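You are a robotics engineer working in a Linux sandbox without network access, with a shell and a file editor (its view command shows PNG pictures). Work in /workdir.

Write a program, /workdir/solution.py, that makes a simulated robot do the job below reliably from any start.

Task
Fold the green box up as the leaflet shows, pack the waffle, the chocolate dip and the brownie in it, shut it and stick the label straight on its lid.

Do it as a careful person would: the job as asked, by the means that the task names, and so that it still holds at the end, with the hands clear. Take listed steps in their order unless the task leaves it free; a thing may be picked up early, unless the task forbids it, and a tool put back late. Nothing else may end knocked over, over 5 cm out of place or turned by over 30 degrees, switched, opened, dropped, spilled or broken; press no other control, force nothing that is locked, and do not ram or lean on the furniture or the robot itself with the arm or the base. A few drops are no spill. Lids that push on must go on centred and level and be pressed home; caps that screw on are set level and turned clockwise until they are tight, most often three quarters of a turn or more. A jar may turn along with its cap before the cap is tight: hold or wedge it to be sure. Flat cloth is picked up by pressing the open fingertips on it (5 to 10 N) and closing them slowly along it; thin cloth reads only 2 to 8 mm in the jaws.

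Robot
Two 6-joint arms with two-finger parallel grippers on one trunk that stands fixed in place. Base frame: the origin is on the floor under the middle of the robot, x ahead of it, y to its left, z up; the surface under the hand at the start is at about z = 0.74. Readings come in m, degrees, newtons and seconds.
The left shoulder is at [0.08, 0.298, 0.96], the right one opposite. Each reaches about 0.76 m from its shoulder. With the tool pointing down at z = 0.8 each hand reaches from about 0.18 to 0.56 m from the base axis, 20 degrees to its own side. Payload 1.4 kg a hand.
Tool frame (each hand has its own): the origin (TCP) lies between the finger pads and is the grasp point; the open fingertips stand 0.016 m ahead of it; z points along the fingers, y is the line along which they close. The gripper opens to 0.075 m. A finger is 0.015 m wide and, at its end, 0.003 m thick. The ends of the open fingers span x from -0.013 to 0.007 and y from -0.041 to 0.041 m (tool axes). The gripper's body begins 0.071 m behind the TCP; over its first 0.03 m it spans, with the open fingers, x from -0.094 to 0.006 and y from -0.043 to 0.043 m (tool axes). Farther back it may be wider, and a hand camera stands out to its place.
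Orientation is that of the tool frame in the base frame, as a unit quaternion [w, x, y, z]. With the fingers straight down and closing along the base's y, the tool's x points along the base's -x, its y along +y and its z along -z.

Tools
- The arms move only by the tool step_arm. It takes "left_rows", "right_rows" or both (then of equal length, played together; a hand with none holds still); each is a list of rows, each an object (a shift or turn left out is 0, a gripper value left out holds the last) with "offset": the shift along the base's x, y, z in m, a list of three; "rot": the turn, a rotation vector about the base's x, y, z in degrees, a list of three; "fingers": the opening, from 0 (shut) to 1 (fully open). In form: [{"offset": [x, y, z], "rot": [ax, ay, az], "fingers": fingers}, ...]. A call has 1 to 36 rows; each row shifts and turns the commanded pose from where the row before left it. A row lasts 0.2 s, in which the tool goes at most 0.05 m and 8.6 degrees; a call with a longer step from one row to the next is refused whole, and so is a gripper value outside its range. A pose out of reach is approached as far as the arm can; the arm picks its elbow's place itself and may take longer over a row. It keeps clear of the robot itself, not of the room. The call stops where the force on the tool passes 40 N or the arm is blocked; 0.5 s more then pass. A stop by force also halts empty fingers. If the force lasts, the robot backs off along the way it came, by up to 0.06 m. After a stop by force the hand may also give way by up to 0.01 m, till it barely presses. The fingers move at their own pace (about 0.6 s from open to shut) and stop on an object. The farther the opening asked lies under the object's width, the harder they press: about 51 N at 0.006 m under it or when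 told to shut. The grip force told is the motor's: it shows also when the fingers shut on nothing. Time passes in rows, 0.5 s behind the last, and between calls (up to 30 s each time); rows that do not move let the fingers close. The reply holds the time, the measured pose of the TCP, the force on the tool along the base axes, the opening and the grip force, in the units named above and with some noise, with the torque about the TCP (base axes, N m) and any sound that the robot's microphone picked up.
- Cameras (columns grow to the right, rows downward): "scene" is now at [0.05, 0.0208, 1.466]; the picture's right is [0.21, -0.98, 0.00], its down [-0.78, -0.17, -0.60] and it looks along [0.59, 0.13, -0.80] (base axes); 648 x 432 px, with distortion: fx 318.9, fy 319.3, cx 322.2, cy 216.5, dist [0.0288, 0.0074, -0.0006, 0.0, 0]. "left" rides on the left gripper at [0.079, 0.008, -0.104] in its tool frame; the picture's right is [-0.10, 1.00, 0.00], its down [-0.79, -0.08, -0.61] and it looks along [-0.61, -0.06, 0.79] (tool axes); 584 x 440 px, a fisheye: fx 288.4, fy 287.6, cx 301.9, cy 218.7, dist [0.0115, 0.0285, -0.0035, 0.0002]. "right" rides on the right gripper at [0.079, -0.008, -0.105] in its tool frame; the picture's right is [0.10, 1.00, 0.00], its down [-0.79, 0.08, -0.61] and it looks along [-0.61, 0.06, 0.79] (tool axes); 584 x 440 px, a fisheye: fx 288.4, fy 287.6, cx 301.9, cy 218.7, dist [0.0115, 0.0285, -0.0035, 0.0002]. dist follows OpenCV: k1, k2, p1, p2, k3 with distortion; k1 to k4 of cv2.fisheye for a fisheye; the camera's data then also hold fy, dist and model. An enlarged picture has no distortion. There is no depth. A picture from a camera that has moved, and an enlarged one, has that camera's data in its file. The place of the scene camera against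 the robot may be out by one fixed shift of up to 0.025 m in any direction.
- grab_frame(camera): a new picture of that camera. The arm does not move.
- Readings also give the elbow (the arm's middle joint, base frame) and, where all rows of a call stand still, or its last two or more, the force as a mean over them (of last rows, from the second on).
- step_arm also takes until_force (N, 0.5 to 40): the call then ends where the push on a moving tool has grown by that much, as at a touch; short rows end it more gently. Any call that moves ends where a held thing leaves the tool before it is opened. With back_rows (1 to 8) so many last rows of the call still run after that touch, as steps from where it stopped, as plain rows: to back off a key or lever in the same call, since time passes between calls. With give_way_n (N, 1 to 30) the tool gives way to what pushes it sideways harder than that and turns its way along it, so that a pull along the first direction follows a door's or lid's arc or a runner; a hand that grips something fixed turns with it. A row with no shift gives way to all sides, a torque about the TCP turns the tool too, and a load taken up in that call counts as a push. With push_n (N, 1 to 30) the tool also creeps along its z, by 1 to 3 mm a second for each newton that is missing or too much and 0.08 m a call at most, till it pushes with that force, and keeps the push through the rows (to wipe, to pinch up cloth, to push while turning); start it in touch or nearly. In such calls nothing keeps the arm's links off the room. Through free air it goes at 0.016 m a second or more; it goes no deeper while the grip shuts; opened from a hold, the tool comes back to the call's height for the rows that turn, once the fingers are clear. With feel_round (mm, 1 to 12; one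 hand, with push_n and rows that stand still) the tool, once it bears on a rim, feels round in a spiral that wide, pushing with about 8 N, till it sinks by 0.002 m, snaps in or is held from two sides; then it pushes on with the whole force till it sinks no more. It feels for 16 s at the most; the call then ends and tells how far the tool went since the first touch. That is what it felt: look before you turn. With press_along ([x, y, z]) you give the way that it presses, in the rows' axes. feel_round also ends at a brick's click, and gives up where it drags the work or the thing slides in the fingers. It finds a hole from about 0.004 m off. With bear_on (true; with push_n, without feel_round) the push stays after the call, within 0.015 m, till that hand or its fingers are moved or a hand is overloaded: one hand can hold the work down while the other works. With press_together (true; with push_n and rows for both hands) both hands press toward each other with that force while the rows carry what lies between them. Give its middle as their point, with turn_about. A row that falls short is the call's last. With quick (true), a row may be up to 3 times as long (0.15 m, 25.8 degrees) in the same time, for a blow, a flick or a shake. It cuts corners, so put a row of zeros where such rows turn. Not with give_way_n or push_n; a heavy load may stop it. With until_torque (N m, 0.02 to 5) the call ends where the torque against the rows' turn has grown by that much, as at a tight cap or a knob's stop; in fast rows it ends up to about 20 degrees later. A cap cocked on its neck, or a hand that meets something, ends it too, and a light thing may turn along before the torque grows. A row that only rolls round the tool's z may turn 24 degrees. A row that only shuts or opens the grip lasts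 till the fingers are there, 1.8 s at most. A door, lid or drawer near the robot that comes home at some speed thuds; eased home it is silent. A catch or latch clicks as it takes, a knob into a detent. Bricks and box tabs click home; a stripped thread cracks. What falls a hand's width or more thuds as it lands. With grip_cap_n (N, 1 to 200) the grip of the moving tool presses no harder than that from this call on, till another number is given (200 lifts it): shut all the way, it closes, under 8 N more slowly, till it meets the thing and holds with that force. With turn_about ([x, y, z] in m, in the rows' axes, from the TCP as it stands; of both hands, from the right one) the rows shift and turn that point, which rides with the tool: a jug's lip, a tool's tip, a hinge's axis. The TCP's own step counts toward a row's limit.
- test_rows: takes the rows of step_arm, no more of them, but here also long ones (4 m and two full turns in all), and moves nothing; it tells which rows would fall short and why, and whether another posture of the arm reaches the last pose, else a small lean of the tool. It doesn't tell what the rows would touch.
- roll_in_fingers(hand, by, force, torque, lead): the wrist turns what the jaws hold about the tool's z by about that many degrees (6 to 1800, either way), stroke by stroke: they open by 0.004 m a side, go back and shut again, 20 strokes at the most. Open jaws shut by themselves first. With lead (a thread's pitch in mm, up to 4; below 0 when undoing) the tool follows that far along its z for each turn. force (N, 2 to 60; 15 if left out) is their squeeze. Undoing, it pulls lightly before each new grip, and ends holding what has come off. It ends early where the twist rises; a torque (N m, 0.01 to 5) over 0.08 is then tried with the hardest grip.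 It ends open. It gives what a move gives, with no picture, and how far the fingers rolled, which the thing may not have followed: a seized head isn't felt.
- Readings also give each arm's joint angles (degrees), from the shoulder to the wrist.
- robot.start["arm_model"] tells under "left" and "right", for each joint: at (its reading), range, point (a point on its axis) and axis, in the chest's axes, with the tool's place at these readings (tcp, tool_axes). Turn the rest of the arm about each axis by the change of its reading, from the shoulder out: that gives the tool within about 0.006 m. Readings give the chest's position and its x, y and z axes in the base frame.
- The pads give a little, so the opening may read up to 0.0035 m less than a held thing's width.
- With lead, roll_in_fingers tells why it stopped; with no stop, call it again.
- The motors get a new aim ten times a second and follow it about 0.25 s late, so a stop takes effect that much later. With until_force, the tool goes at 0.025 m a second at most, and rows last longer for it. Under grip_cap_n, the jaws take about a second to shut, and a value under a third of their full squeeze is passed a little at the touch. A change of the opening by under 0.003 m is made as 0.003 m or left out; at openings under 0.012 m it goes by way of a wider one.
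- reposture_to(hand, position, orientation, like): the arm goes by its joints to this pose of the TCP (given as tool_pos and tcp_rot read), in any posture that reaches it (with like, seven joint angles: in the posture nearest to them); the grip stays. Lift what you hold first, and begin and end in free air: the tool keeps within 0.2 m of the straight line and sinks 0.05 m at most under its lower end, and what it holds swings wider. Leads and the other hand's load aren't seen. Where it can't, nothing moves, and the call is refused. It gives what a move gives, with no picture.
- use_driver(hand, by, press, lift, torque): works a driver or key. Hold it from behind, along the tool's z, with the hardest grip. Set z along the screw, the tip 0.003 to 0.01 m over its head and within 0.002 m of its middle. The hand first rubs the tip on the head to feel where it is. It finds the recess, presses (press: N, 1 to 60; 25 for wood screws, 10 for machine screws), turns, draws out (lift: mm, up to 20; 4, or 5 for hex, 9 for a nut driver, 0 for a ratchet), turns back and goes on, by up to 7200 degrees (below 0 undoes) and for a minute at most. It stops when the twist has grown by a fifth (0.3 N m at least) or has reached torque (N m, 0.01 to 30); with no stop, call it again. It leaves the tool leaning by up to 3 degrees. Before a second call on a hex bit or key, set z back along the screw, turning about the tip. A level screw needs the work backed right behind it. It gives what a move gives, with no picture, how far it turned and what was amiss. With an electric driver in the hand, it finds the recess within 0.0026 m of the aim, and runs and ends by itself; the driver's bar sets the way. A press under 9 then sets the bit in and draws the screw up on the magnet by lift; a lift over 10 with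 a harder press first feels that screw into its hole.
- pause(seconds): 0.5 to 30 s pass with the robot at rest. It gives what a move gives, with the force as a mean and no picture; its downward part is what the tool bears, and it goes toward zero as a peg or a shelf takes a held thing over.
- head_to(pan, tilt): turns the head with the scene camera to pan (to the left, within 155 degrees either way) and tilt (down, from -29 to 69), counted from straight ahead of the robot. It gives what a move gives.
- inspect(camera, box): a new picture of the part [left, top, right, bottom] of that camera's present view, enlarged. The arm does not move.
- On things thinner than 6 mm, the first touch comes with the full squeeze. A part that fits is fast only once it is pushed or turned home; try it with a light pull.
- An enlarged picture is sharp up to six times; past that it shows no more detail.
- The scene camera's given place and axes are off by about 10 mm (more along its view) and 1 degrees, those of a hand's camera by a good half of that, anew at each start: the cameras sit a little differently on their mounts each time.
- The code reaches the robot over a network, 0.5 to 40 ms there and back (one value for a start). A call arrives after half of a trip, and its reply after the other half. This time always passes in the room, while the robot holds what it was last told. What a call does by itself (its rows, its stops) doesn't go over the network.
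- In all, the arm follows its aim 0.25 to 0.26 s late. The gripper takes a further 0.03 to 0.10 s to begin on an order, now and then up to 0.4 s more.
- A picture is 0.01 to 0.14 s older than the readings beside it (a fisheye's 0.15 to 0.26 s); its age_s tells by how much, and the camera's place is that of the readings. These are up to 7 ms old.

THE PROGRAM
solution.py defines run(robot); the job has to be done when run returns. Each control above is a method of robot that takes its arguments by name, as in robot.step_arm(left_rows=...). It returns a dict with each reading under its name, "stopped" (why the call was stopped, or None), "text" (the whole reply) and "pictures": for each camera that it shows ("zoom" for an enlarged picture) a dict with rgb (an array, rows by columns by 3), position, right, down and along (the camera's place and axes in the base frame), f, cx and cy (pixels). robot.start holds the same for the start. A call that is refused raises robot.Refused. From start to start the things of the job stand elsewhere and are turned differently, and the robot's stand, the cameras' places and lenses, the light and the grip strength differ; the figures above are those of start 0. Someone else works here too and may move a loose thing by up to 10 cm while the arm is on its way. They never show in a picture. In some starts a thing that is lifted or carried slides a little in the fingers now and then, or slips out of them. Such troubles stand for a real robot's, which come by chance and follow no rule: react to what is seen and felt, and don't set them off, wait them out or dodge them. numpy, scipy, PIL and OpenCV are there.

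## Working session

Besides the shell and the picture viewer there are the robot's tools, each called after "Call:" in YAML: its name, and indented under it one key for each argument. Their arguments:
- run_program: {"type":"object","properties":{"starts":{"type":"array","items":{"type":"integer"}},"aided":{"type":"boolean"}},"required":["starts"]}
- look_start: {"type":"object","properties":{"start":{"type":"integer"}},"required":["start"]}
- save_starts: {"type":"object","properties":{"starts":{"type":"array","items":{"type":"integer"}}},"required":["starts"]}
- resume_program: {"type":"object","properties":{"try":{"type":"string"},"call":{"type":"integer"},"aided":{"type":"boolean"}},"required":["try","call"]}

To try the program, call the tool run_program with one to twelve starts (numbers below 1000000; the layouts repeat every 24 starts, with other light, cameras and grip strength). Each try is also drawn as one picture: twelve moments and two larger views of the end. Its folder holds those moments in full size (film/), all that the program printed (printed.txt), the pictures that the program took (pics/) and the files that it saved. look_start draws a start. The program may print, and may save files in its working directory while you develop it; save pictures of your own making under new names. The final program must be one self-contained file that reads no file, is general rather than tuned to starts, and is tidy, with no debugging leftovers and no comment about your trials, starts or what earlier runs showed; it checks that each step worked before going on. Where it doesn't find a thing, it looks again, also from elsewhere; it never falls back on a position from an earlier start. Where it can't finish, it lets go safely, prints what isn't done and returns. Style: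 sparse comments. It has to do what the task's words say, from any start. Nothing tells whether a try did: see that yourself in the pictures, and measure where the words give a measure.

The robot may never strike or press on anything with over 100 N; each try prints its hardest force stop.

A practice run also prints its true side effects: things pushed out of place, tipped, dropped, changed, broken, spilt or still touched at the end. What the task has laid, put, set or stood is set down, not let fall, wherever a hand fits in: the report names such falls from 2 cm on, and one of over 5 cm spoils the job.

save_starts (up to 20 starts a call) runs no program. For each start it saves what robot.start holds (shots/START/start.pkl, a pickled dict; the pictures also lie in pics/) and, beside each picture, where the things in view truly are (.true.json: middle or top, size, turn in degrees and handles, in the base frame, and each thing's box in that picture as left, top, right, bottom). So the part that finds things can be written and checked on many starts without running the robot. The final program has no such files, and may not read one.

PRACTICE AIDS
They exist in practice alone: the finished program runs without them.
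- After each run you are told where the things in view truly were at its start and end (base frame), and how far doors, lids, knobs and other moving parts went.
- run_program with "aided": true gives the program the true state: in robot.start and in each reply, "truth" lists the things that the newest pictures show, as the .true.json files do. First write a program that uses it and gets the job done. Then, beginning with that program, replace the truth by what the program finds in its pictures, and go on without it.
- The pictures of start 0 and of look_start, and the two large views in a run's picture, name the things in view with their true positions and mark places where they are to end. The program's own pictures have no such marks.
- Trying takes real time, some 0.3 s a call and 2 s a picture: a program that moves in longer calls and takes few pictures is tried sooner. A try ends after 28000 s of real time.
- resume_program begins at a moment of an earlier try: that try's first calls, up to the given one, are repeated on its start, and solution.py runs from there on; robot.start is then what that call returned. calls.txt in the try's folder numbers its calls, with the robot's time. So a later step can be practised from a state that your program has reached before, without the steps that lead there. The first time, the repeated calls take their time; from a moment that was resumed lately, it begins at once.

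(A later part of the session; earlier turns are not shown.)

```bash
cd /workdir && cat src/50_job.py src/55_slide.py src/57_layout.py src/80_main.py exp/aid.py
```

```text
# ---------------------------------------------------------------- the job

def tool(tip, along, camera):
    """Tool pose with the fingertips at tip, the fingers along `along` and the camera's side toward `camera`."""
    z = unit(along)
    x = unit(np.asarray(camera, float) - z * np.dot(camera, z))
    R = np.array([x, np.cross(z, x), z]).T
    return pose(np.asarray(tip, float) - R @ TIP, R)


def mm(*values):
    return np.array(values, float) / 1000


class Cell(Rig):
    """The robot with its cameras."""

    def __init__(self, robot):
        super().__init__(robot)
        self.scene_fix = np.eye(4)
        self.B = None
        self.angles = {}

    def force(self, *newtons):
        return self.B[:3, :3] @ np.array(newtons, float)

    def rest_pose(self, arm):
        return pose([0.24, -0.47 * arm.side, 0.99], rz(-25 * arm.side) @ DOWN)

    def obstacles(self):
        return cKDTree(box_points(self.B, self.angles))

    def transit(self, arm, first, last):
        """Poses from here to `first`, and on to `last` by a way that keeps the arm off the box and the other arm."""
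        if self.B is None:
            return [arm.true_pose(q) for q in arm.route([first, last])]
        obstacles = self.obstacles()
        A, C = first[:3, 3], last[:3, 3]
        near, out = min(A[0], C[0], self.B[0, 3]), -arm.side * max(-arm.side * A[1], -arm.side * C[1])
        ways = [[]] + [[pose([max(near - back, 0.28), out - arm.side * wide, max(A[2], C[2]) + up], blend(first, last, s)[:3, :3])]
                       for back, wide, up in ((0.03, 0, 0), (0.07, 0.04, 0.02), (0.11, 0.09, 0.04)) for s in (1, 0)]
        ways += [[shifted(first, [-back, 0, up]), shifted(last, [-back, 0, up])] for back, up in ((0.04, 0.03), (0, 0.07), (-0.05, 0))]
        ways += [[shifted(last, [ahead, -arm.side * 0.12, 0])] for ahead in (0, 0.05)]
        inner = min(A, C, key=lambda p: np.linalg.norm(p - self.B[:3, 3]))
        ways += [[pose(np.maximum(inner + self.force(arm.side * wide, -back, up), [0.28, -1, 0]), blend(first, last, s)[:3, :3])]
                 for back, up in ((0.07, 0), (0.12, 0.02)) for wide in (0.1, 0.17, 0.03) for s in (0.5, inner is C)]
        best = -np.inf, None
        for via in ways:
            path = arm.route([first, *via, last])
            start = np.argmin([gap(arm.true_pose(q), first) @ np.array([1, 0.001]) for q in path])
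            rooms = np.array([np.r_[arm.room(q, obstacles), self.apart({arm: q}) + 0.01] for q in path[start:]])
            spare = (rooms - np.minimum(0.018, np.minimum(rooms[0], rooms[-1]) - 0.004)).min()
            best = max(best, (spare, path), key=lambda b: b[0])
            if spare >= 0:
                break
        self.trace_route(arm, [w is via for w in ways].index(True), best[0], rooms)
        return [arm.true_pose(q) for q in best[1]]

    def park(self, arms=None, fingers=None):
        self.play({arm: self.transit(arm, lifted(arm.goal, 0.16), self.rest_pose(arm)) for arm in arms or self.arms}, fingers)

    def approach(self, arm, T, fingers, clear=0.11, tolerance=0.0015):
        """Up, across at a height of `clear` over the table, and down to T, slowly at the end."""
        path = self.transit(arm, lifted(arm.goal, clear), lifted(raised(T, 0.025), clear))
        path += line(path[-1], raised(T, 0.025), 0.04, 7) + line(raised(T, 0.025), T, 0.006)
        self.play({arm: path}, fingers, {arm: np.zeros(3)})
        if tolerance:
            self.settle([arm], tolerance)

    def release(self, arm, opening=0.022, back=0.09):
        """Takes the load off, opens the jaws a little more and draws the hand back along the fingers."""
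        arm.contact = TIP
        self.play({arm: [arm.T] * 3}, loads={arm: np.zeros(3)})
        if opening:
            self.grip(arm, min(1.0, (arm.width + opening) / OPEN), grip_cap_n=200)
        self.go({arm: arm.goal @ pose([0, 0, -back])})

    def trying(self, step, *args):
        """Does a step; where it is stopped or out of reach, the hands that made it draw back."""
        busy = [arm for arm in args if isinstance(arm, Arm)] or self.arms
        try:
            step(*args)
            return True
        except Trouble as trouble:
            note("trying", trouble)
            for arm in busy:
                for back in (0.06, 0.03):
                    with suppress(Trouble):
                        self.release(arm, 0.012, back)
                        break
            return False

    def scene(self):
        view = View(self.robot.grab_frame(camera="scene")["pictures"]["scene"])
        view.T = self.scene_fix @ view.T
        return view

    def zoom(self, points, margin=12):
        """An enlarged scene picture of these points."""
        pixels = self.wide.project(points)
        low = np.maximum(pixels.min(0) - margin, 0)
        high = np.minimum(pixels.max(0) + margin, self.wide.size - 1)
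        view = View(self.robot.inspect(camera="scene", box=[int(v) for v in (*low, *high)])["pictures"]["zoom"])
        view.T = self.scene_fix @ view.T
        return view

    def hand_view(self, arm):
        view = View(self.robot.grab_frame(camera=arm.hand)["pictures"][arm.hand])
        view.T = arm.T @ arm.mount
        return view

    def sight_poses(self, arm, B):
        """Varied poses from which the hand's camera sees the blank."""
        rng = np.random.default_rng(3)
        middle = apply(B, mm(0, 50, 0))
        poses = []
        for roll in (-75, -50, -25, 0, 0, 25, 50, 75, 95):
            for _ in range(300):
                R = (rx(arm.side * rng.uniform(-5, 50)) @ ry(rng.uniform(-40, 15))
                     @ rz(arm.side * (roll + rng.uniform(-12, 12))) @ DOWN)
                T = pose([rng.uniform(0.28, 0.48), -arm.side * rng.uniform(-0.06, 0.2), rng.uniform(0.865, 0.90)], R)
                eye = T @ arm.mount
                look = eye[:3, 2]
                spot = eye[:3, 3] + look * (TABLE - eye[2, 3]) / min(look[2], -0.01)
                if (look[2] < -0.55 and eye[2, 3] > 0.9 and np.linalg.norm(spot - middle) < 0.15
                        and arm.reaches(line(poses[-1] if poses else self.rest_pose(arm), T, 0.1, 25)) is not None):
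                    poses.append(T)
                    break
        return poses

    def calibrate(self):
        self.robot.head_to(pan=0, tilt=57)
        self.park(fingers=1.0)
        self.scene_fix = np.eye(4)
        self.wide = self.scene()
        given = self.wide.T
        B, match = find_blank(self.wide)
        scene_in_blank = camera_from_blank(self.wide, B)
        if scene_in_blank is None:
            raise Trouble("the flat box was not found")
        sights, tips = {}, {}
        for arm in self.arms:
            sights[arm] = []
            for T in self.sight_poses(arm, B):
                self.play({arm: line(arm.goal, T, 0.045, 7.5) + [T]})
                view = self.hand_view(arm)
                seen = camera_from_blank(view, B)
                if seen is not None:
                    sights[arm].append((arm.q.copy(), arm.way.copy(), seen, view))
            self.park([arm])
            tips[arm] = fingertips([s[3] for s in sights[arm]], arm.mount)
        self.B, fit = calibrate(self.arms, sights, tips, scene_in_blank, given, B)
        self.scene_fix = self.B @ scene_in_blank @ inv(given)
        self.wide.T = self.scene_fix @ given
        note("calibrated", [len(s) for s in sights.values()], [t is not None for t in tips.values()], np.median(np.abs(fit.fun)))
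# ---------------------------------------------------------------- sliding the blank

HUB = mm(0, 45, 0)
# Near the panels' corners the table holds the blank least against a fingertip that presses on it.
SPOTS = mm(*[(s * u, v, 0) for s in (-1, 1) for u, v in (
    (88, -117), (90, -61), (90, 61), (82, 130), (76, 249), (175, 46), (175, -46), (128, 92), (128, -92), (120, 195))])


def yaw_of(T):
    return np.degrees(np.arctan2(T[1, 0], T[0, 0]))


class Slider(Cell):
    def pressing(self, arm, point):
        return arm.eased(tool(point, (0.1, 0.3 * arm.side, -1), (-1, 0, 0)), np.array([0, -1.0, 0]))

    def drag_paths(self, route):
        """The hands' paths for two spots of the blank, well apart, that they can follow along this route."""
        tracks = np.array([apply(B, SPOTS) for B in [self.B] + through(self.B, route, 0.01, 3)])
        costs = []
        for arm in self.arms:
            reach = np.linalg.norm(tracks[..., :2] - arm.chain.points[0, :2], axis=-1)
            costs.append((np.maximum(reach - 0.43, 0) + 5 * np.maximum(max(0.31, self.table_front + 0.025) - tracks[..., 0], 0)
                          + 5 * np.maximum(0.1 - distance(self.feeder, FEEDER, tracks), 0)).max(0) + self.tried)
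        apart = tracks[:, :, None] - tracks[:, None]
        cost = (costs[0][:, None] + costs[1] + 3 * np.maximum(0.15 - apart[..., 1].min(0), 0)
                - 0.3 * np.minimum(np.linalg.norm(apart[0], axis=-1), 0.3))
        chosen = list(np.unravel_index(cost.argmin(), cost.shape))
        self.tried[chosen] += 0.008
        return {arm: [self.pressing(arm, point) for point in tracks[:, k]] for arm, k in zip(self.arms, chosen)}

    def drag(self, paths):
        """Presses two fingertips on the card and takes them along these paths."""
        first = {arm: path[0] for arm, path in paths.items()}
        self.play({arm: self.transit(arm, lifted(arm.goal, 0.1), raised(T, 0.1)) + [raised(T, 0.06), raised(T, 0.025)]
                   for arm, T in first.items()}, 0.0, grip_cap_n=200)
        self.go(first, step=0.006)
        down = np.array([0, 0, -12.0])
        self.bear({arm: down for arm in self.arms}, 3)
        start = {arm: -arm.lag * [1, 1, 0] for arm in self.arms}
        lead = dict(start)
        count = len(paths[self.left])
        for k in [*range(1, count, 6), *[count - 1] * 3]:
            self.play({arm: [shifted(T, lead[arm]) for T in path[k:k + 6]] + [shifted(path[k:k + 6][-1], lead[arm])] for arm, path in paths.items()},
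                      loads={arm: down + 3.5 * unit(apply(path[k], TIP) - apply(path[k - 1], TIP)) for arm, path in paths.items()})
            late = {arm: (arm.lag - lead[arm] + start[arm]) * [1, 1, 0] for arm in self.arms}
            self.trace("dragged %s" % np.round([1000 * np.linalg.norm(v) for v in late.values()]))
            lead = {arm: np.clip(lead[arm] + 0.8 * late[arm], -0.03, 0.03) for arm in self.arms}
            if k + 6 >= count and max(np.linalg.norm(v) for v in late.values()) < 0.003:
                break
        self.play({arm: [arm.T] * 3 + [raised(arm.T, dz) for dz in (0.01, 0.03)] for arm in self.arms},
                  loads={arm: np.zeros(3) for arm in self.arms})
# ---------------------------------------------------------------- making room

BLANK = np.r_[EDGE_POINT[EDGE_OPEN][::2], grid(np.arange(-0.2, 0.21, 0.04), (-0.03, 0.01, 0.04)),
              grid(np.arange(-0.12, 0.13, 0.04), np.arange(-0.1, 0.23, 0.04))]


def elbow_room(side, wide):
    """Where the fingers work beside the flat blank, in the box frame."""
    return np.r_[grid(side * np.arange(0.24, 0.245 + wide + 0.005, 0.005), np.arange(-0.015, 0.08, 0.015)),
                 grid(side * np.arange(0.15, 0.165 + wide, 0.01), np.arange(-0.15, 0.17, 0.02))]


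class Arranger(Packer):
    def choose_place(self):
        """Where the box is folded, packed and shut: lid away from the robot, and far enough from the feeder."""
        x = max(0.422, self.table_front + 0.07)
        for y in np.arange(0.05, 0.22, 0.005):
            self.place = pose([x, y, TABLE + CARD], rz(-90))
            if (distance(self.feeder, FEEDER, apply(self.place, elbow_room(1, 0.048))).min() > 0
                    and distance(self.feeder, FEEDER, apply(self.place, BLANK)).min() > 0.02):
                break
        y = max(0.02, apply(self.feeder, patch(FEEDER, 1))[:, 1].max() + 0.16)
        places = [pose([max(0.438, x) + dx, y, TABLE + CARD], rz(-90)) for dx in (0, 0.015, -0.012, 0.03)]
        self.last_place = next((B for B in places if self.label_plans(B)), places[0])
        self.packing_place = pose([min(self.last_place[0, 3] + 0.035, 0.485), y + 0.01, TABLE + CARD], rz(-66 + 110 * (y - 0.02)))
        self.open_box = cKDTree(box_points(self.packing_place, UPRIGHT))
        note("places", *(np.round(B[:2, 3] * 1000) for B in (self.place, self.packing_place, self.last_place)))

    def slide_route(self):
        """Poses that take the blank to its place: to a spot with room, round, and on."""
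        start, goal = (np.r_[apply(T, HUB)[:2], yaw_of(T)] for T in (self.B, self.place))
        turn = wrap(goal[2] - start[2])
        now = apply(self.B, BLANK)
        room = min(0.02, distance(self.feeder, FEEDER, now).min() - 0.002)
        farthest = max(now[:, 0].max(), apply(self.place, BLANK)[:, 0].max()) + 0.012
        best = np.inf, None
        for by in (turn, turn - 360 * np.sign(turn))[:1 + (abs(turn) > 100)]:
            end = np.r_[goal[:2], start[2] + by]
            routes = [[start, end]] + [[start, (x, y, start[2] + early * by), (x, y, end[2]), end] for early in (0, 0.3)
                                       for x in goal[0] + np.array([-0.03, 0, 0.03]) for y in np.arange(-0.04, 0.22, 0.025)]
            for route in routes:
                stops = [pose([x, y, TABLE + CARD], rz(yaw)) @ pose(-HUB) for a, b in zip(route, route[1:])
                         for x, y, yaw in np.linspace(a, b, int(np.linalg.norm(np.subtract(b, a) * [50, 50, 0.15])) + 2)[1:]]
                swept = np.array([apply(T, BLANK) for T in stops])
                cost = (len(stops) + 4000 * max(0, room - distance(self.feeder, FEEDER, swept).min())
                        + 3000 * max(0, swept[..., 0].max() - farthest) + 100 * swept[..., 1].max())
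                if cost < best[0]:
                    best = cost, stops
        return best[1]

    def needed(self, route):
        return np.concatenate([apply(T, BLANK) for T in route] 
                              + [apply(self.place, elbow_room(-1, 0.022)), apply(self.packing_place, patch(mm(260, 200), 0.03))])

    def arrange(self):
        """Slides the blank to its place, with the food out of its way and where it can be picked up later."""
        self.tried, moves = np.zeros(len(SPOTS)), dict.fromkeys(FOOD, 0)
        for _ in range(30):
            route = self.slide_route()
            taken = self.needed(route)
            blocking = [name for name, F in self.food.items() if distance(F, FOOD[name], taken).min() < 0.005]
            d, a = gap(self.B, self.place)
            placed = d < 0.009 and a < 3
            if placed and not blocking:
                blocking = [name for name, F in self.food.items() if not self.packing(name, F) and moves[name] < 3]
            if blocking:
                name = max(blocking, key=lambda name: self.food[name][1, 3])
                moves[name] += 1
                self.trying(self.move_aside, name, np.r_[taken, apply(self.B, BLANK)])
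                self.park([self.left])
                self.survey()
            elif not placed:
                turned = np.cumsum([gap(A, B)[1] for A, B in zip([self.B] + route, route)])
                stage = [T for T, by in zip(route, turned) if by <= turned[-1] / (turned[-1] // 62 + 1) + 3]
                self.trying(self.drag, self.drag_paths(stage))
                self.park()
                self.look_flat()
            else:
                return
        raise Trouble("the flat box can't be brought to a place for folding")
# ---------------------------------------------------------------- the whole job

class Job(Labeller):
    def until(self, step, arm, crease, low, high=360, tries=6, hold=None):
        """Repeats a step, with the other hand holding the box, till this crease is seen between these angles."""
        for self.attempt in range(tries):
            if low < self.angles[crease] < high:
                return
            (hold or self.hold)(self.other(arm))
            self.trying(step, arm)
            self.park([arm])
            self.look(crease)
        if not low < self.angles[crease] < high:
            raise Trouble("the box's %s panel stays at %.0f degrees" % (crease, self.angles[crease]))

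    def fold_left(self):
        L, R = self.arms
        self.until(self.crease_back_ear, L, "bearL", 83)
        self.until(self.lift_front_ear, L, "fearL", 9)
        self.until(self.lift_front_wall, L, "front", 15, tries=2)
        self.until(self.flatten_front_ear, L, "fearL", -90, 12)
        self.mark("wall20")
        self.until(self.overbend_front_wall, L, "front", 83)
        self.until(self.crease_front_ear, L, "fearL", 84)
        self.until(self.lift_side, L, "outerL", 22)
        self.let_go(R)
        self.park([R])

    def fold_right(self):
        R = self.right
        self.until(self.crease_back_ear, R, "bearR", 83)
        self.until(self.crease_front_ear, R, "fearR", 84)
        self.until(self.lift_side, R, "outerR", 22)
        with suppress(Trouble):
            self.until(self.right_front_wall, R, "front", 84.5, 90.5, tries=4)

    def lock_side(self, arm):
        """Rolls a side in till both of its tabs are heard to click."""
        for _ in range(4):
            if self.trying(self.roll_side, arm):
                if self.clicks >= 2:
                    return
                self.release(arm, 0.04)
            self.park([arm])
            self.look("outer" + "LR"[arm.side > 0])
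        raise Trouble("the %s side is not locked" % arm.hand)

    def lock_sides(self):
        L, R = self.arms
        self.let_go(L)
        self.park([L])
        for _ in range(4):
            self.hold(R, (-8, 3, 0), (-0.7, 0.6, -1))
            gripping = self.trying(self.raise_back_wall, L)
            self.release(R, 0, 0.12)
            self.park([R])
            self.look("back")
            if gripping and self.angles["back"] > 83:
                break
            self.release(L, back=0.07)
            self.park([L])
            self.look("back", "bearL")
        else:
            raise Trouble("the back wall is not up")
        self.mark("free")
        self.lock_side(R)
        self.release(L, 0.017, 0.07)
        self.park([L])
        self.look("outerL")
        self.mark("right")
        self.lock_side(L)
        self.release(L)
        self.release(R)
        self.park()
        self.look()

    def turn_for_packing(self):
        self.hold_side(self.left)
        self.turn_box(self.left, self.packing_place)
        self.release(self.left)
        self.park()
        self.look()

    def pack_food(self):
        for name in FOOD:
            for _ in range(7):
                self.survey()
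                if name not in self.food:
                    break
                if self.packing(name, self.food[name]):
                    self.trying(self.pack, name)
                else:
                    self.trying(self.move_aside, name, apply(self.B, patch(mm(260, 200), 0.03)))
                self.park([self.left])
            else:
                raise Trouble("the %s is not in the box" % name)

    def fold_wing(self, arm):
        if self.angles["wing" + "LR"[arm.side > 0]] < 40:
            self.swing_wing(arm)
            self.park([arm])
            self.look("wing" + "LR"[arm.side > 0])
        self.squeeze_wing(arm)

    def fold_wings(self):
        L, R = self.arms
        self.hold_side(L)
        self.turn_box(L, self.last_place)
        self.bear({L: [0, 0, -16]})
        self.look()
        self.until(self.fold_wing, R, "wingR", 84, hold=self.hold_side)
        self.release(L)
        self.park([L])
        self.look()
        self.until(self.fold_wing, L, "wingL", 84, hold=self.hold_side)

    def shut_lid(self):
        L, R = self.arms
        for _ in range(3):
            self.hold_side(R)
            if self.trying(self.swing_tuck, L):
                self.release(R)
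                if self.trying(self.clasp_lid, R):
                    break
                self.park([R])
                self.release(L, back=0.04)
            self.park([L])
            self.look("lid", "tuck")
        else:
            raise Trouble("the tuck flap is not folded in")
        self.park([L])
        self.mark("clasped")
        self.trying(self.lower_lid, R)
        self.park([R])
        self.look("lid", "tuck")
        for _ in range(3):
            self.trying(self.press_lid, R)
            self.park([R])
            self.look("lid")
            if self.angles["lid"] > 87:
                return
        raise Trouble("the lid is not shut")

    def stick_label(self):
        self.park()
        self.survey()
        for attempt in range(6):
            plans = self.label_plans(self.B)
            if not plans:
                raise Trouble("the label is out of reach")
            arm, style, pin = plans[attempt // 2 * 2 % len(plans)]
            note("label plan", arm.hand, style, len(plans))
            if self.trying(self.peel_label, arm, style) and self.holds_label(arm):
                self.lay_label(arm, style, pin)
            self.park()
            self.survey()
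            if self.label_on_lid():
                self.trying(self.rub_label, self.right)
                self.park()
                return
        raise Trouble("the label is not on the lid")

    def label_on_lid(self):
        u, v, z = apply(inv(self.B), self.label[:3, 3])
        return abs(u) < 0.09 and abs(v) < 0.05 and z < LID_TOP + 0.02

    def work(self):
        for step in (self.calibrate, self.survey, self.choose_place, self.arrange, self.fold_left, self.fold_right,
                     self.lock_sides, self.turn_for_packing, self.pack_food, self.fold_wings, self.shut_lid, self.stick_label):
            step()
            self.mark(step.__name__)
EDGE=[.22,.21,.29,.2,.29,.29,.2,.29,.27,.3,.21,.27,.32,.36,.25,.26,.25,.28,.27,.3,.27,.37,.26,.29]
LAY=[(.43,.09),(.41,.06),(.40,-.06),(.32,0),(.47,-.07),(.42,.04),(.46,.21),(.42,.12),(.39,-.04),(.40,-.03),(.47,.07),(.45,-.02),(.42,-.10),(.55,.03),(.50,-.05),(.46,-.04),(.48,.03),(.48,-.02),(.40,.07),(.46,-.08),(.41,.04),(.44,-.03),(.46,-.01),(.54,-.01)]
STEPS='calibrate survey choose_place arrange fold_left fold_right lock_sides turn_for_packing pack_food fold_wings shut_lid stick_label'.split()
TALL=[[-200,-160,0],[200,-160,0],[-190,130,260],[190,130,260]]
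def things_line():
    return ' '.join('%s%s,%.0f,t%s'%(k[0],np.round(np.array(t['centre'])*1000).astype(int).tolist(),t['yaw'],t['tilt']) for k,t in Dev.truth.items() if k in ('waffle','brownie','chocolate dip','label'))
def record(j,view,tag):
    Dev.k=getattr(Dev,'k',0)+1
    d=dict(tag=tag,rgb=cv2.imencode('.png',view.rgb)[1],view={k:getattr(view,k) for k in ('T','f','c','model','dist','size')},B=j.B,angles=dict(j.angles),truth=Dev.truth,known=dict(Dev.known),call=Dev.n,toff=j.toff,arms=[(a.T,a.width,a.chain.frames(a.q)[1]) for a in j.arms],before=getattr(j,'before',None))
    pickle.dump(d,open('v%03d_%03d.pkl'%(Dev.n,Dev.k),'wb'))
class Aided(Job):
    def trace(j,tag='',arm=None):
        note(tag,things_line() if tag.split(' ')[0] in 'gripped set touch pulled over laid off pinned'.split() or tag=='pushed' else truth_line(),arm_line(j,[arm]) if arm else '')
    def trace_route(j,arm,n,spare,rooms):
        if n or spare<0: note('route',arm.hand,'via',n,'spare %.0f'%(spare*1000),'least %.0f'%(rooms.min()*1000))
    def mark(j,name): ckpt(j,name)
    def sync(j):
        for n in CREASES: j.angles.setdefault(n,0.0)
        j.before=(j.B,dict(j.angles))
        if not hasattr(j,'toff'):
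            j.toff=j.B@inv(true_B()); note('toff',j.toff[:3,3]*1000)
            j.table_front=EDGE[int(np.argmin(np.linalg.norm(np.array(LAY)-Dev.truth['green box']['centre'][:2],axis=1)))]; j.table_left=0.58
        if 'green box' in Dev.truth: j.B=j.toff@true_B()
        for k,n in NAMES.items():
            if k in Dev.known: j.angles[n]=Dev.known[k]['now']
        for s_,side,c in ((-1,'left','L'),(1,'right','R')):
            if side+' outer wall' not in Dev.truth:
                for k,r in ((' wall top',0.068),(' inner wall',0.0748)):
                    if side+k in Dev.truth:
                        x,y,z=apply(inv(j.B)@j.toff,Dev.truth[side+k]['pivot']); j.angles['outer'+c]=np.degrees(np.arctan2(z+0.0008,s_*x-0.1033)); break
    def look(j,*creases):
        P=np.concatenate([apply(T,PANELS[n][3]) for n,T in panel_poses(j.B,j.angles).items()]+[apply(j.B,mm(*TALL)*[1,1,0.6])])
        v=j.zoom(P,8); j.sync(); record(j,v,'look '+' '.join(creases)); note('look',*creases,np.round(j.B[:2,3]*1000),'%.0f'%yaw_of(j.B),' '.join('%s=%.0f%s'%(SHORT[k],j.angles[n],'' if k in Dev.truth else '?') for k,n in NAMES.items() if abs(j.angles[n])>0.6)); Dev.last=v
    look_flat=look
    def things(j):
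        for k in FOOD:
            if k in Dev.truth:
                t=Dev.truth[k]; F=j.toff@pose([*t['centre'][:2],TABLE],rz(t['yaw'])); F[2,3]=TABLE
                if k in j.food and abs(wrap(yaw_of(F)-yaw_of(j.food[k])))>90: F=F@pose(R=rz(180))
                j.food[k]=F
                if distance(j.B,mm(200,120),F[None,:3,3])[0]<0 and j.angles['outerL']>80: j.food.pop(k)
        if 'label' in Dev.truth: t=Dev.truth['label']; j.label=j.toff@pose(t['centre'],rz(t['yaw']))
        if 'label feeder' in Dev.truth: t=Dev.truth['label feeder']; j.feeder=j.toff@pose([*t['centre'][:2],TABLE],rz(t['yaw']))
    def survey(j):
        if not hasattr(j,'food'): j.food={}
        v=j.scene(); j.sync(); j.things(); record(j,v,'survey'); note('survey',things_line())
    def look_closely(j,name):
        v=j.hand_view(j.left); j.things(); record(j,v,'close '+name); return True
    def look_at_label(j,arm):
        v=j.hand_view(arm); j.things(); record(j,v,'close label'); return True
    def holds_label(j,arm):
        v=j.hand_view(arm); record(j,v,'held label'); note('held',things_line()); return 'label' in Dev.truth and Dev.truth['label']['centre'][2]>0.825
def experiment(j):
    j.attempt=0
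    try:
        for name in STEPS[STEPS.index(globals().get('FROM','calibrate')):STEPS.index(globals().get('TO','stick_label'))+1]:
            note('==',name); getattr(j,name)(); ckpt(j,name)
    except Trouble as e: note('TROUBLE',e,traceback.format_exc().splitlines()[-7::2][:3])
    j.survey(); snap(j,'end',TALL,arms=[])
```

```bash
cd /workdir && cat src/70_lid.py src/75_label.py exp/dev.py
```

```text
# ---------------------------------------------------------------- shutting the lid

CLASP = 0.034


class Shutter(Folder):
    def hold_side(self, arm):
        if arm.load.any():
            return
        T = self.at((arm.side * 99.5, -22, 45), (0, tan(42), -1))
        self.approach(arm, T, 0.42, clear=0.1)
        self.grip(arm, 0.0, grip_cap_n=35)
        self.play({arm: [arm.T] * 4}, loads={arm: [0, 0, -16]})
        self.look()

    def swing_wing(self, arm):
        """Pinches a wing and turns it about its crease, which puts no load on the lid's hinge."""
        s, name = arm.side, "wing" + "LR"[arm.side > 0]

        def pinch(w):
            return self.on_panel(name, {**self.angles, name: w}, (s * 121, 196, -0.8), (-s * tan(55), -1, 0), (s, 0, 0))

        first = self.angles[name]
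        self.approach(arm, pinch(first) @ pose(mm(0, 0, -50)), 0.45, clear=0.19, tolerance=None)
        self.go({arm: pinch(first)}, step=0.012, tolerance=0.002)
        self.grip(arm, 0.0, grip_cap_n=35)
        self.trace("pinched", arm)
        self.go({arm: [pinch(w) for w in np.linspace(first, 105, 8)[1:]]}, turn=5)
        self.trace("swung", arm)
        self.go({arm: [pinch(w) for w in (90, 75, 60)]})
        self.grip(arm, 0.45, grip_cap_n=200)
        self.go({arm: arm.goal @ pose(mm(0, 0, -55))})

    def squeeze_wing(self, arm):
        """One finger pushes the wing past square; the jaws then press it flat on the lid."""
        s, holder, width = arm.side, self.other(arm), 0.068
        hold = holder.load.copy()
        lid = dict(self.angles)

        def jaws(u, ahead=-4):
            return self.on_panel("lid", lid, (s * u, 196, ahead), (-s * tan(55), -1, 0), (s, 0, 0))

        self.approach(arm, jaws(150), width / OPEN, clear=0.19, tolerance=0.002)
        for u, newtons in ((105, 1.5), (68, 2.5)):
            push = self.force(-s * newtons, 0, 0)
            self.go({arm: jaws(u)}, step=0.008, loads={arm: push, holder: hold - 0.5 * push})
        self.trace("past", arm)
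        self.go({arm: jaws(66, 4)}, step=0.004, loads={arm: np.zeros(3), holder: hold})
        self.grip(arm, 0.012 / OPEN, grip_cap_n=200)
        self.trace("squeezed", arm)
        self.grip(arm, 1.0)
        self.go({arm: [jaws(66, 32), jaws(150, 32)]}, step=0.012)

    def turn_box(self, arm, goal):
        """Slides the box to `goal` by the wall that this hand holds."""
        held = inv(self.B) @ arm.T
        self.play({arm: [arm.T] * 2}, loads={arm: [0, 0, -3]})
        self.go({arm: [B @ held for B in line(self.B, goal, 0.012, 5)]}, tolerance=0.003)
        self.B = arm.T @ inv(held)

    def swing_tuck(self, arm):
        def pinch(w):
            return self.on_panel("tuck", {**self.angles, "tuck": w}, (arm.side * 50, 286, -0.8), (-arm.side * tan(50), -1, 0), (arm.side, 0, 0))

        first = self.angles["tuck"]
        self.approach(arm, pinch(first) @ pose(mm(0, 0, -55)), 0.45, clear=0.2, tolerance=None)
        self.go({arm: pinch(first)}, step=0.012, tolerance=0.002)
        self.grip(arm, 0.0, grip_cap_n=35)
        self.trace("pinched", arm)
        self.go({arm: [pinch(w) for w in np.linspace(first, 83, 8)[1:]]}, turn=5, loads={arm: self.force(0, 1, -2)})
        self.bear({arm: self.force(0, -0.5, -3)}, 2)
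        self.trace("swung", arm)

    def astride(self, arm, lid, depth, roll, width, off=0):
        """Jaws across the lid's end, the rear fingertip on the lid; roll tips the hand back from the lid's plane."""
        s = arm.side
        hand = rx(-roll) @ np.array([[-s * tan(35), -1, 0], [s, 0, 0]]).T
        T = self.on_panel("lid", {**self.angles, "lid": lid}, (s * 20, 249.1 - depth, -CARD * 1000 - off), *hand.T)
        return T @ pose([0, width / 2 * np.sign(T[:3, 1] @ self.force(0, -1, -0.5)), 0])

    def clasp_lid(self, arm):
        """Takes the bent tuck flap over from the other hand, pushes it down and squeezes it toward the lid."""
        other, width = self.other(arm), 0.059
        lid = np.degrees((61.6 - 37 - 1000 * apply(inv(self.B) @ other.T, TIP)[1]) / 119.4)
        self.approach(arm, self.astride(arm, lid, -15, 0, width, 13), width / OPEN, clear=0.25, tolerance=0.002)
        self.go({arm: self.astride(arm, lid, -2, 0, width, 13)}, step=0.004)
        self.bear({arm: [0, 0, -4], other: np.zeros(3)}, 3)
        self.grip(other, 0.4, grip_cap_n=200)
        self.go({other: [shifted(other.goal, self.force(other.side * u, -v, 0)) for u, v in ((0.03, 0.012), (0.08, 0.015))]})
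        self.trace("handed", arm)
        for depth, width, off in ((9, width, 13), (19, 0.053, 7), (22, 0.044, 2), (24, CLASP, 0)):
            path = line(arm.goal, self.astride(arm, lid, depth, 0, width, off), 0.004)
            self.play({arm: path + path[-1:]}, width / OPEN)
            self.trace("before", arm)
            self.insist(arm, 0.005, 16)
            self.trace("clasped %s" % np.round(self.B[:3, :3].T @ arm.load, 1), arm)
        if arm.lag[2] < -0.009:
            raise Stopped("the jaws have not got over the tuck flap")

    def lower_lid(self, arm):
        """Swings the clasped lid down, then rolls the hand over the rear fingertip so that the flap opens inside the box."""
        width = CLASP
        for lid, newtons in ((15, 6), (30, 4.5), (45, 2.5), (64, 1)):
            self.go({arm: self.astride(arm, lid, 24, 0, width)}, turn=4, loads={arm: [0, 0, -newtons]})
            self.trace("lid %d" % lid, arm)
        for lid, roll, wider, newtons in ((69, 20, 0.04, 3), (72, 42, 0.046, 4), (77, 70, 0.05, 5), (88, 88, 0.04, 7)):
            path = line(arm.goal, self.astride(arm, lid, 22, roll, wider), 0.005, 4)
            self.play({arm: path}, np.linspace(width, wider, len(path) + 1)[1:] / OPEN, {arm: [0, 0, -newtons]})
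            width = wider
            self.trace("roll %d" % lid, arm)
        self.let_go(arm, 0.06)

    def press_lid(self, arm):
        def tip(lid):
            return self.at(self.spot("lid", (arm.side * 30, 228, -1.6), lid=lid, back=90), (-arm.side * 0.3, 0.15, -1))

        first = min(self.angles["lid"], 88)
        self.approach(arm, raised(tip(first), 0.008), 0.0, clear=0.16, tolerance=0.002)
        self.go({arm: [tip(lid) for lid in np.linspace(first, 91, 4)]}, step=0.005, loads={arm: [0, 0, -2]})
        self.bear({arm: [0, 0, -12]})
        self.trace("pressed", arm)
        self.let_go(arm, 0.06)
# ---------------------------------------------------------------- the label
# The label's frame lies in its middle, with y from the free end toward the feeder.

LABEL = mm(60, 90, 0)
LID_TOP = 0.068
STICK_AT = pose([0.02, 0, LID_TOP])
FINGER_BACKS = np.array([(x, s * (3 + b / 4), 16 - b) for s in (-1, 1) for b in range(0, 88, 6) for x in (7, -1 - 0.9 * b)]
                        + [(x, s * 43, z) for s in (-1, 1) for x in range(-94, 7, 20) for z in (-71, -101)]) / 1000


def nip(style, v, z):
    """Jaws across the label's faces: tilted about its width by one angle, and turned in that plane by the other."""
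    tilt, turn, side = style
    along = rx(-tilt) @ rz(turn) @ [0, 1, 0]
    return tool(mm(turn / 6, v, z), along, side * np.cross(rx(-tilt)[:, 2], along))


def laying_height(style):
    """How near the lid the fingertips can come before another part of the hand meets the box, in mm."""
    P = apply(STICK_AT @ nip(style, -26, 0), FINGER_BACKS)
    over = (np.abs(P[:, 0]) < 0.11) & (np.abs(P[:, 1]) < 0.068)
    return max(20, 1000 * (LID_TOP - P[over, 2].min()) + 4)


class Labeller(Shutter):
    def label_plans(self, B):
        """An arm, a pinch that it can make both at the feeder and on a box at B, and the other hand's pose; the best first."""
        box, pinnings = cKDTree(box_points(B, SHUT)), {arm: self.pinnings(self.other(arm), B) for arm in self.arms}

        def room(arm, style):
            low, take = laying_height(style), self.label @ nip(style, -33, 2)
            poses = [take, take @ pose(mm(0, 0, -30)), self.label @ nip(style, -10, 75)]
            poses += [B @ STICK_AT @ nip(style, *p) for p in ((-12, 70), (-26, low), (-62, low + 6))]
            least, joints = 12, []
            for k, T in enumerate(poses):
                q, ease = arm.comfort(T)
                least = min(least, ease, 1000 * arm.room(q, box).min() - 14 if k < 2 else least)
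                joints.append(q)
                if least < -4:
                    return -1000, None
            apart, T = self.pinning(self.other(arm), joints[-2:], pinnings[arm])
            return min(least, apart - 6) - 0.6 * low - 0.7 * abs(style[0] - 38), T

        styles = [(tilt, turn, side) for tilt in (35, 42, 50, 60) for turn in range(-75, 61, 15) for side in (1, -1)]
        rated = sorted(((*room(arm, style), arm, style) for arm in self.arms for style in styles), key=lambda r: -r[0])
        return [(arm, style, pin) for rating, pin, arm, style in rated if rating > -500]

    def peel_label(self, arm, style):
        self.approach(arm, self.label @ nip(style, -33, 2) @ pose(mm(0, 0, -30)), 0.35, clear=0.12, tolerance=0.003)
        before = self.label
        if not self.look_at_label(arm) or gap(before, self.label)[0] > 0.015:
            raise Trouble("the label is not where it was seen")
        self.go({arm: self.label @ nip(style, -33, 2)}, step=0.006, tolerance=0.001)
        if np.linalg.norm(arm.lag) > 0.006:
            raise Stopped("the jaws don't get to the label")
        self.grip(arm, 0.0, grip_cap_n=20)
        self.go({arm: [self.label @ nip(style, v, z) for v, z in ((-31, 12), (-26, 25), (-18, 45), (-10, 75))]}, step=0.006)

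    def pinnings(self, arm, B):
        """Poses, with the joints for them, in which this arm's fingertips can press on the label's far half."""
        poses = [B @ STICK_AT @ tool(mm(arm.side * 6, 29, 0), (-arm.side * out, ahead, -1), camera) for out in (0.3, 0.6, 0.9, 1.3)
                 for ahead in (-0.6, -0.3, 0, 0.3) for camera in ((0, -1, 0), (arm.side, -1, 0), (arm.side, 0, 0), (-arm.side, -1, 0))]
        return [(T, q, arm.solve(raised(T, 0.05), q)[0]) for T in poses for q, ease in [arm.comfort(T)] if ease > 4]

    def pinning(self, arm, joints, choices):
        """Of these pinnings, the one that stays farthest from the arm that lays the label, and by how much (mm)."""
        return max(((1000 * min(self.apart({arm: a, self.other(arm): b}) for a in qs for b in joints), T) for T, *qs in choices),
                   key=lambda c: min(c[0], 25) - 10 * c[1][2, 2], default=(-1000, None))

    def lay_label(self, arm, style, pin):
        """Touches the far end down and unrolls the label; the other hand pins it while the fingers are drawn off its glue."""
        low, F, other = laying_height(style), self.B @ STICK_AT, self.other(arm)
        free = 0.078 * np.array(polar(style[0] + 5, 1000))

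        def tip(z):
            return F @ nip(style, np.interp(z, [10, free[1] - 10, free[1]], [-33, 38 - free[0], 45 - free[0]]), z)

        self.approach(arm, tip(free[1] + 12), None, clear=0.12, tolerance=0.001)
        self.trace("over", arm)
        self.go({arm: [tip(z) for z in np.linspace(free[1], low, 6)]}, step=0.004, tolerance=0.001)
        self.trace("laid", arm)
        self.trying(self.press_on, other, pin)
        self.trace("pinned", other)
        self.play({arm: [raised(tip(low), 0.003)] * 3}, 0.13, grip_cap_n=200)
        self.go({arm: F @ nip(style, -62, low + 6)}, step=0.004)
        self.trace("off", arm)
        self.let_go(other, 0.025)
        self.go({other: shifted(other.goal, self.force(other.side * 0.08, 0, 0.02))})

    def press_on(self, arm, T):
        self.approach(arm, raised(T, 0.004), 0.0, clear=LID_TOP + 0.03, tolerance=None)
        self.go({arm: T}, step=0.004, loads={arm: [0, 0, -3]})
        self.bear({arm: [0, 0, -7]}, 3)

    def rub_label(self, arm):
        for u, v in ((0, 30), (0, 0), (-15, -33), (15, -33)):
            self.press_on(arm, self.label @ tool(mm(u, v, 0), (-0.3, 0.15, -1), (0, -1, 0)))
            self.let_go(arm, 0.025)
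import pickle, base64, os, traceback, time, zlib
np.set_printoptions(linewidth=200, suppress=True, precision=1)
LOG = open('log.txt', 'w')
def note(*a):
    print('[%d]' % Dev.n, *[np.round(x, 2) if isinstance(x, (float, np.floating, np.ndarray)) else x for x in a], file=LOG, flush=True)
def moved(r):
    new={t['name'].replace('green box ', ''): t for t in r.get('truth',[])}
    return ' '.join('%s=%.0f'%(SHORT[k],t['now']) for k,t in new.items() if k in SHORT and k in Dev.truth and abs(t['now']-Dev.truth[k]['now'])>0.7)
class Dev:
    n = 0
    moves = []
    job = None
    truth = {}
    known = {}
    def __init__(self, robot): self.r = robot; self.start = robot.start; self.Refused = robot.Refused
    def __getattr__(self, name):
        def call(**k):
            Dev.n += 1
            r = getattr(self.r, name)(**k)
            if r.get('stopped'): note('STOPPED', r['stopped'])
            extra = [l for l in r['text'].splitlines() if not l.startswith(('t:', 'left_', 'right_', 'chest', 'head pan', 'left joints', 'right joints', 'stops so far', 'stopped in'))]
            if name == 'step_arm' and extra: note('TEXT', extra)
            if name == 'step_arm' and Dev.job is not None:
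                for a in Dev.job.arms:
                    if a.hand + '_rows' in k: Dev.moves.append((a.hand, a.told.copy(), read_pose(r, a.hand), read_joints(r, a.hand), r[a.hand + '_wrist_force'], r[a.hand + '_ft_torque'], a.aim.copy(), a.way.copy(), Dev.n, a.goal.copy(), a.strain.copy(), r[a.hand + '_grip_width'], moved(r)))
            if 'truth' in r: Dev.truth = {t['name'].replace('green box ', ''): t for t in r['truth']}; Dev.known.update({k: dict(t, call=Dev.n) for k, t in Dev.truth.items()})
            return r
        return call
def ckpt(job, name):
    r = job.robot; job.robot = None; job.reply = None
    w = job.wide; keep = {k: w.__dict__.pop(k) for k in ('rgb', 'smooth', 'light', 'green', 'greenness') if k in w.__dict__}
    d = dict(job.__dict__); d['arms'] = [dict(a.__dict__, chain=a.chain.__dict__) for a in job.arms]; d.pop('left'); d.pop('right'); d['wide'] = dict(w.__dict__)
    pickle.dump((Dev.n, d), open('ck_%s.pkl' % name, 'wb')); job.robot = r; w.__dict__.update(keep)
    note('CKPT', name, 'call', Dev.n)
def restore(cls, robot, blob):
    Dev.n, d = pickle.loads(blob)
    job = cls.__new__(cls); job.__dict__.update(d); job.robot = robot; job.clicks = 0
    def mk(c, dd):
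        o = c.__new__(c); o.__dict__.update(dd); return o
    job.arms = [mk(Arm, dict(dict(load=np.zeros(3), strain=np.zeros(6), contact=TIP, cargo=np.zeros((0, 3))), **dict(a, chain=mk(Chain, a['chain'])))) for a in d['arms']]; job.left, job.right = job.arms; job.wide = mk(View, d['wide'])
    return job
SHORT = {'front wall': 'F', 'back wall': 'B', 'lid': 'lid', 'tuck flap': 'tuck'}
for s_ in ('left', 'right'):
    for a_, b_ in (('front ear', 'fe'), ('back ear', 'be'), ('outer wall', 'o'), ('wall top', 't'), ('inner wall', 'i'), ('lid wing', 'w')): SHORT[s_ + ' ' + a_] = b_ + s_[0].upper()
SHOW = []
def truth_line():
    t = Dev.truth
    if 'green box' not in t: return ''
    b = t['green box']
    return 'box %s %.0f tilt %s | ' % (b['centre'], b['yaw'], b['tilt']) + ' '.join('%s=%.0f' % (SHORT[k], t[k]['now']) for k in SHORT if k in t and abs(t[k]['now'])>0.5 and (SHORT[k] in SHOW or not SHOW))
def arm_line(job, arms=None):
    return ' '.join('%s tip %s err %s F %s w%.0f' % (a.hand[0], np.round(apply(inv(job.B) @ a.T, TIP) * 1000, 1), np.round(job.B[:3, :3].T @ (apply(a.T, TIP) - apply(a.goal, TIP)) * 1000, 1), np.round(job.B[:3, :3].T @ a.force), a.width * 1000) for a in (job.arms if arms is None else arms))
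SNAPS = []
def snap(job, name, pts=None, cam=None, arms=None):
    if cam: v = job.hand_view(cam)
    else: v = job.zoom(apply(job.B, (np.array([[-200, -130, 0], [200, -130, 0], [-200, 150, 150], [200, 150, 150]]) if pts is None else np.array(pts)) / 1000))
    im = cv2.resize(v.rgb[:, :, ::-1], (648, 436)); im = (255 * (im / 255.) ** 0.7).astype(np.uint8)
    cv2.putText(im, name, (5, 20), 0, 0.7, (0, 255, 255), 2); SNAPS.append(im)
    note(name, truth_line(), arm_line(job, arms))
    return v
def sheet():
    for k in range(0, len(SNAPS), 9):
        ims = SNAPS[k:k + 9]; ims = ims + [np.zeros_like(ims[0])] * (-len(ims) % 3)
        g = np.vstack([np.hstack(ims[i:i + 3]) for i in range(0, len(ims), 3)])
        cv2.imwrite('sheet%d.jpg' % (k // 9), cv2.resize(g, None, fx=0.8, fy=0.8, interpolation=cv2.INTER_AREA))
def run(robot):
    robot = Dev(robot); cls = globals().get('Aided', Job)
    try:
        job = restore(cls, robot, zlib.decompress(base64.b64decode(CK))) if 'CK' in globals() else cls(robot)
        Dev.job = job
        experiment(job)
    except Exception:
        note(traceback.format_exc())
    try: ckpt(job, 'end')
    except Exception: pass
    sheet(); pickle.dump(Dev.moves, open('moves.pkl', 'wb'))
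def closeup(job, arm, name, point, half=22):
    v = View(job.robot.start['pictures'][arm.hand]) if False else None
    if not hasattr(job, 'fish'):
        w = job.hand_view(arm); job.fish = dict(f=w.f, c=w.c, model=w.model, dist=w.dist)
    w = View.__new__(View); w.__dict__.update(job.fish)
    p = w.project(np.array([point]), arm.mount)[0]
    r = job.robot.inspect(camera=arm.hand, box=[int(p[0] - half * 1.5), int(p[1] - half), int(p[0] + half * 1.5), int(p[1] + half)])
    im = cv2.resize(np.asarray(r['pictures']['zoom']['rgb'])[:, :, ::-1], (648, 436)); im = (255 * (im / 255.) ** 0.6).astype(np.uint8)
    cv2.putText(im, name, (5, 20), 0, 0.7, (0, 255, 255), 2); SNAPS.append(im)
NAMES = {'front wall': 'front', 'back wall': 'back', 'lid': 'lid', 'tuck flap': 'tuck'}
for s_, c_ in (('left', 'L'), ('right', 'R')):
    for a_, b_ in (('front ear', 'fear'), ('back ear', 'bear'), ('outer wall', 'outer'), ('wall top', 'top'), ('inner wall', 'inner'), ('lid wing', 'wing')): NAMES[s_ + ' ' + a_] = b_ + c_
def true_B():
    t = Dev.truth; b = t['green box']
    P, Q = [(0, 0)], [b['centre'][:2]]
    for k, p in (('front wall', (0, -61.6)), ('back wall', (0, 61.6)), ('left outer wall', (-103.3, 0)), ('right outer wall', (103.3, 0))):
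        if k in t: P.append(p); Q.append(t[k]['pivot'][:2])
    P, Q = np.array(P) / 1000, np.array(Q)
    f = least_squares(lambda x: np.r_[((P @ rz(x[2])[:2, :2].T + x[:2] - Q) * 1000).ravel(), wrap(x[2] - b['yaw'])], [*b['centre'][:2], b['yaw']]).x
    return pose([f[0], f[1], TABLE + CARD], rz(f[2]))
def tlook(j, tag='', arms=None, pic=None):
    """dev: pose and angles from the truth"""
    if pic is None: j.scene()
    else: snap(j, tag, pic, arms=arms or [])
    if not hasattr(j, 'toff'): j.toff = j.B @ inv(true_B()); note('toff', j.toff[:3, 3] * 1000)
    if 'green box' in Dev.truth: j.B = j.toff @ true_B()
    for k, n in NAMES.items():
        if k in Dev.truth: j.angles[n] = Dev.truth[k]['now']
    if pic is None: note(tag, truth_line(), arm_line(j, arms) if arms else '')
```

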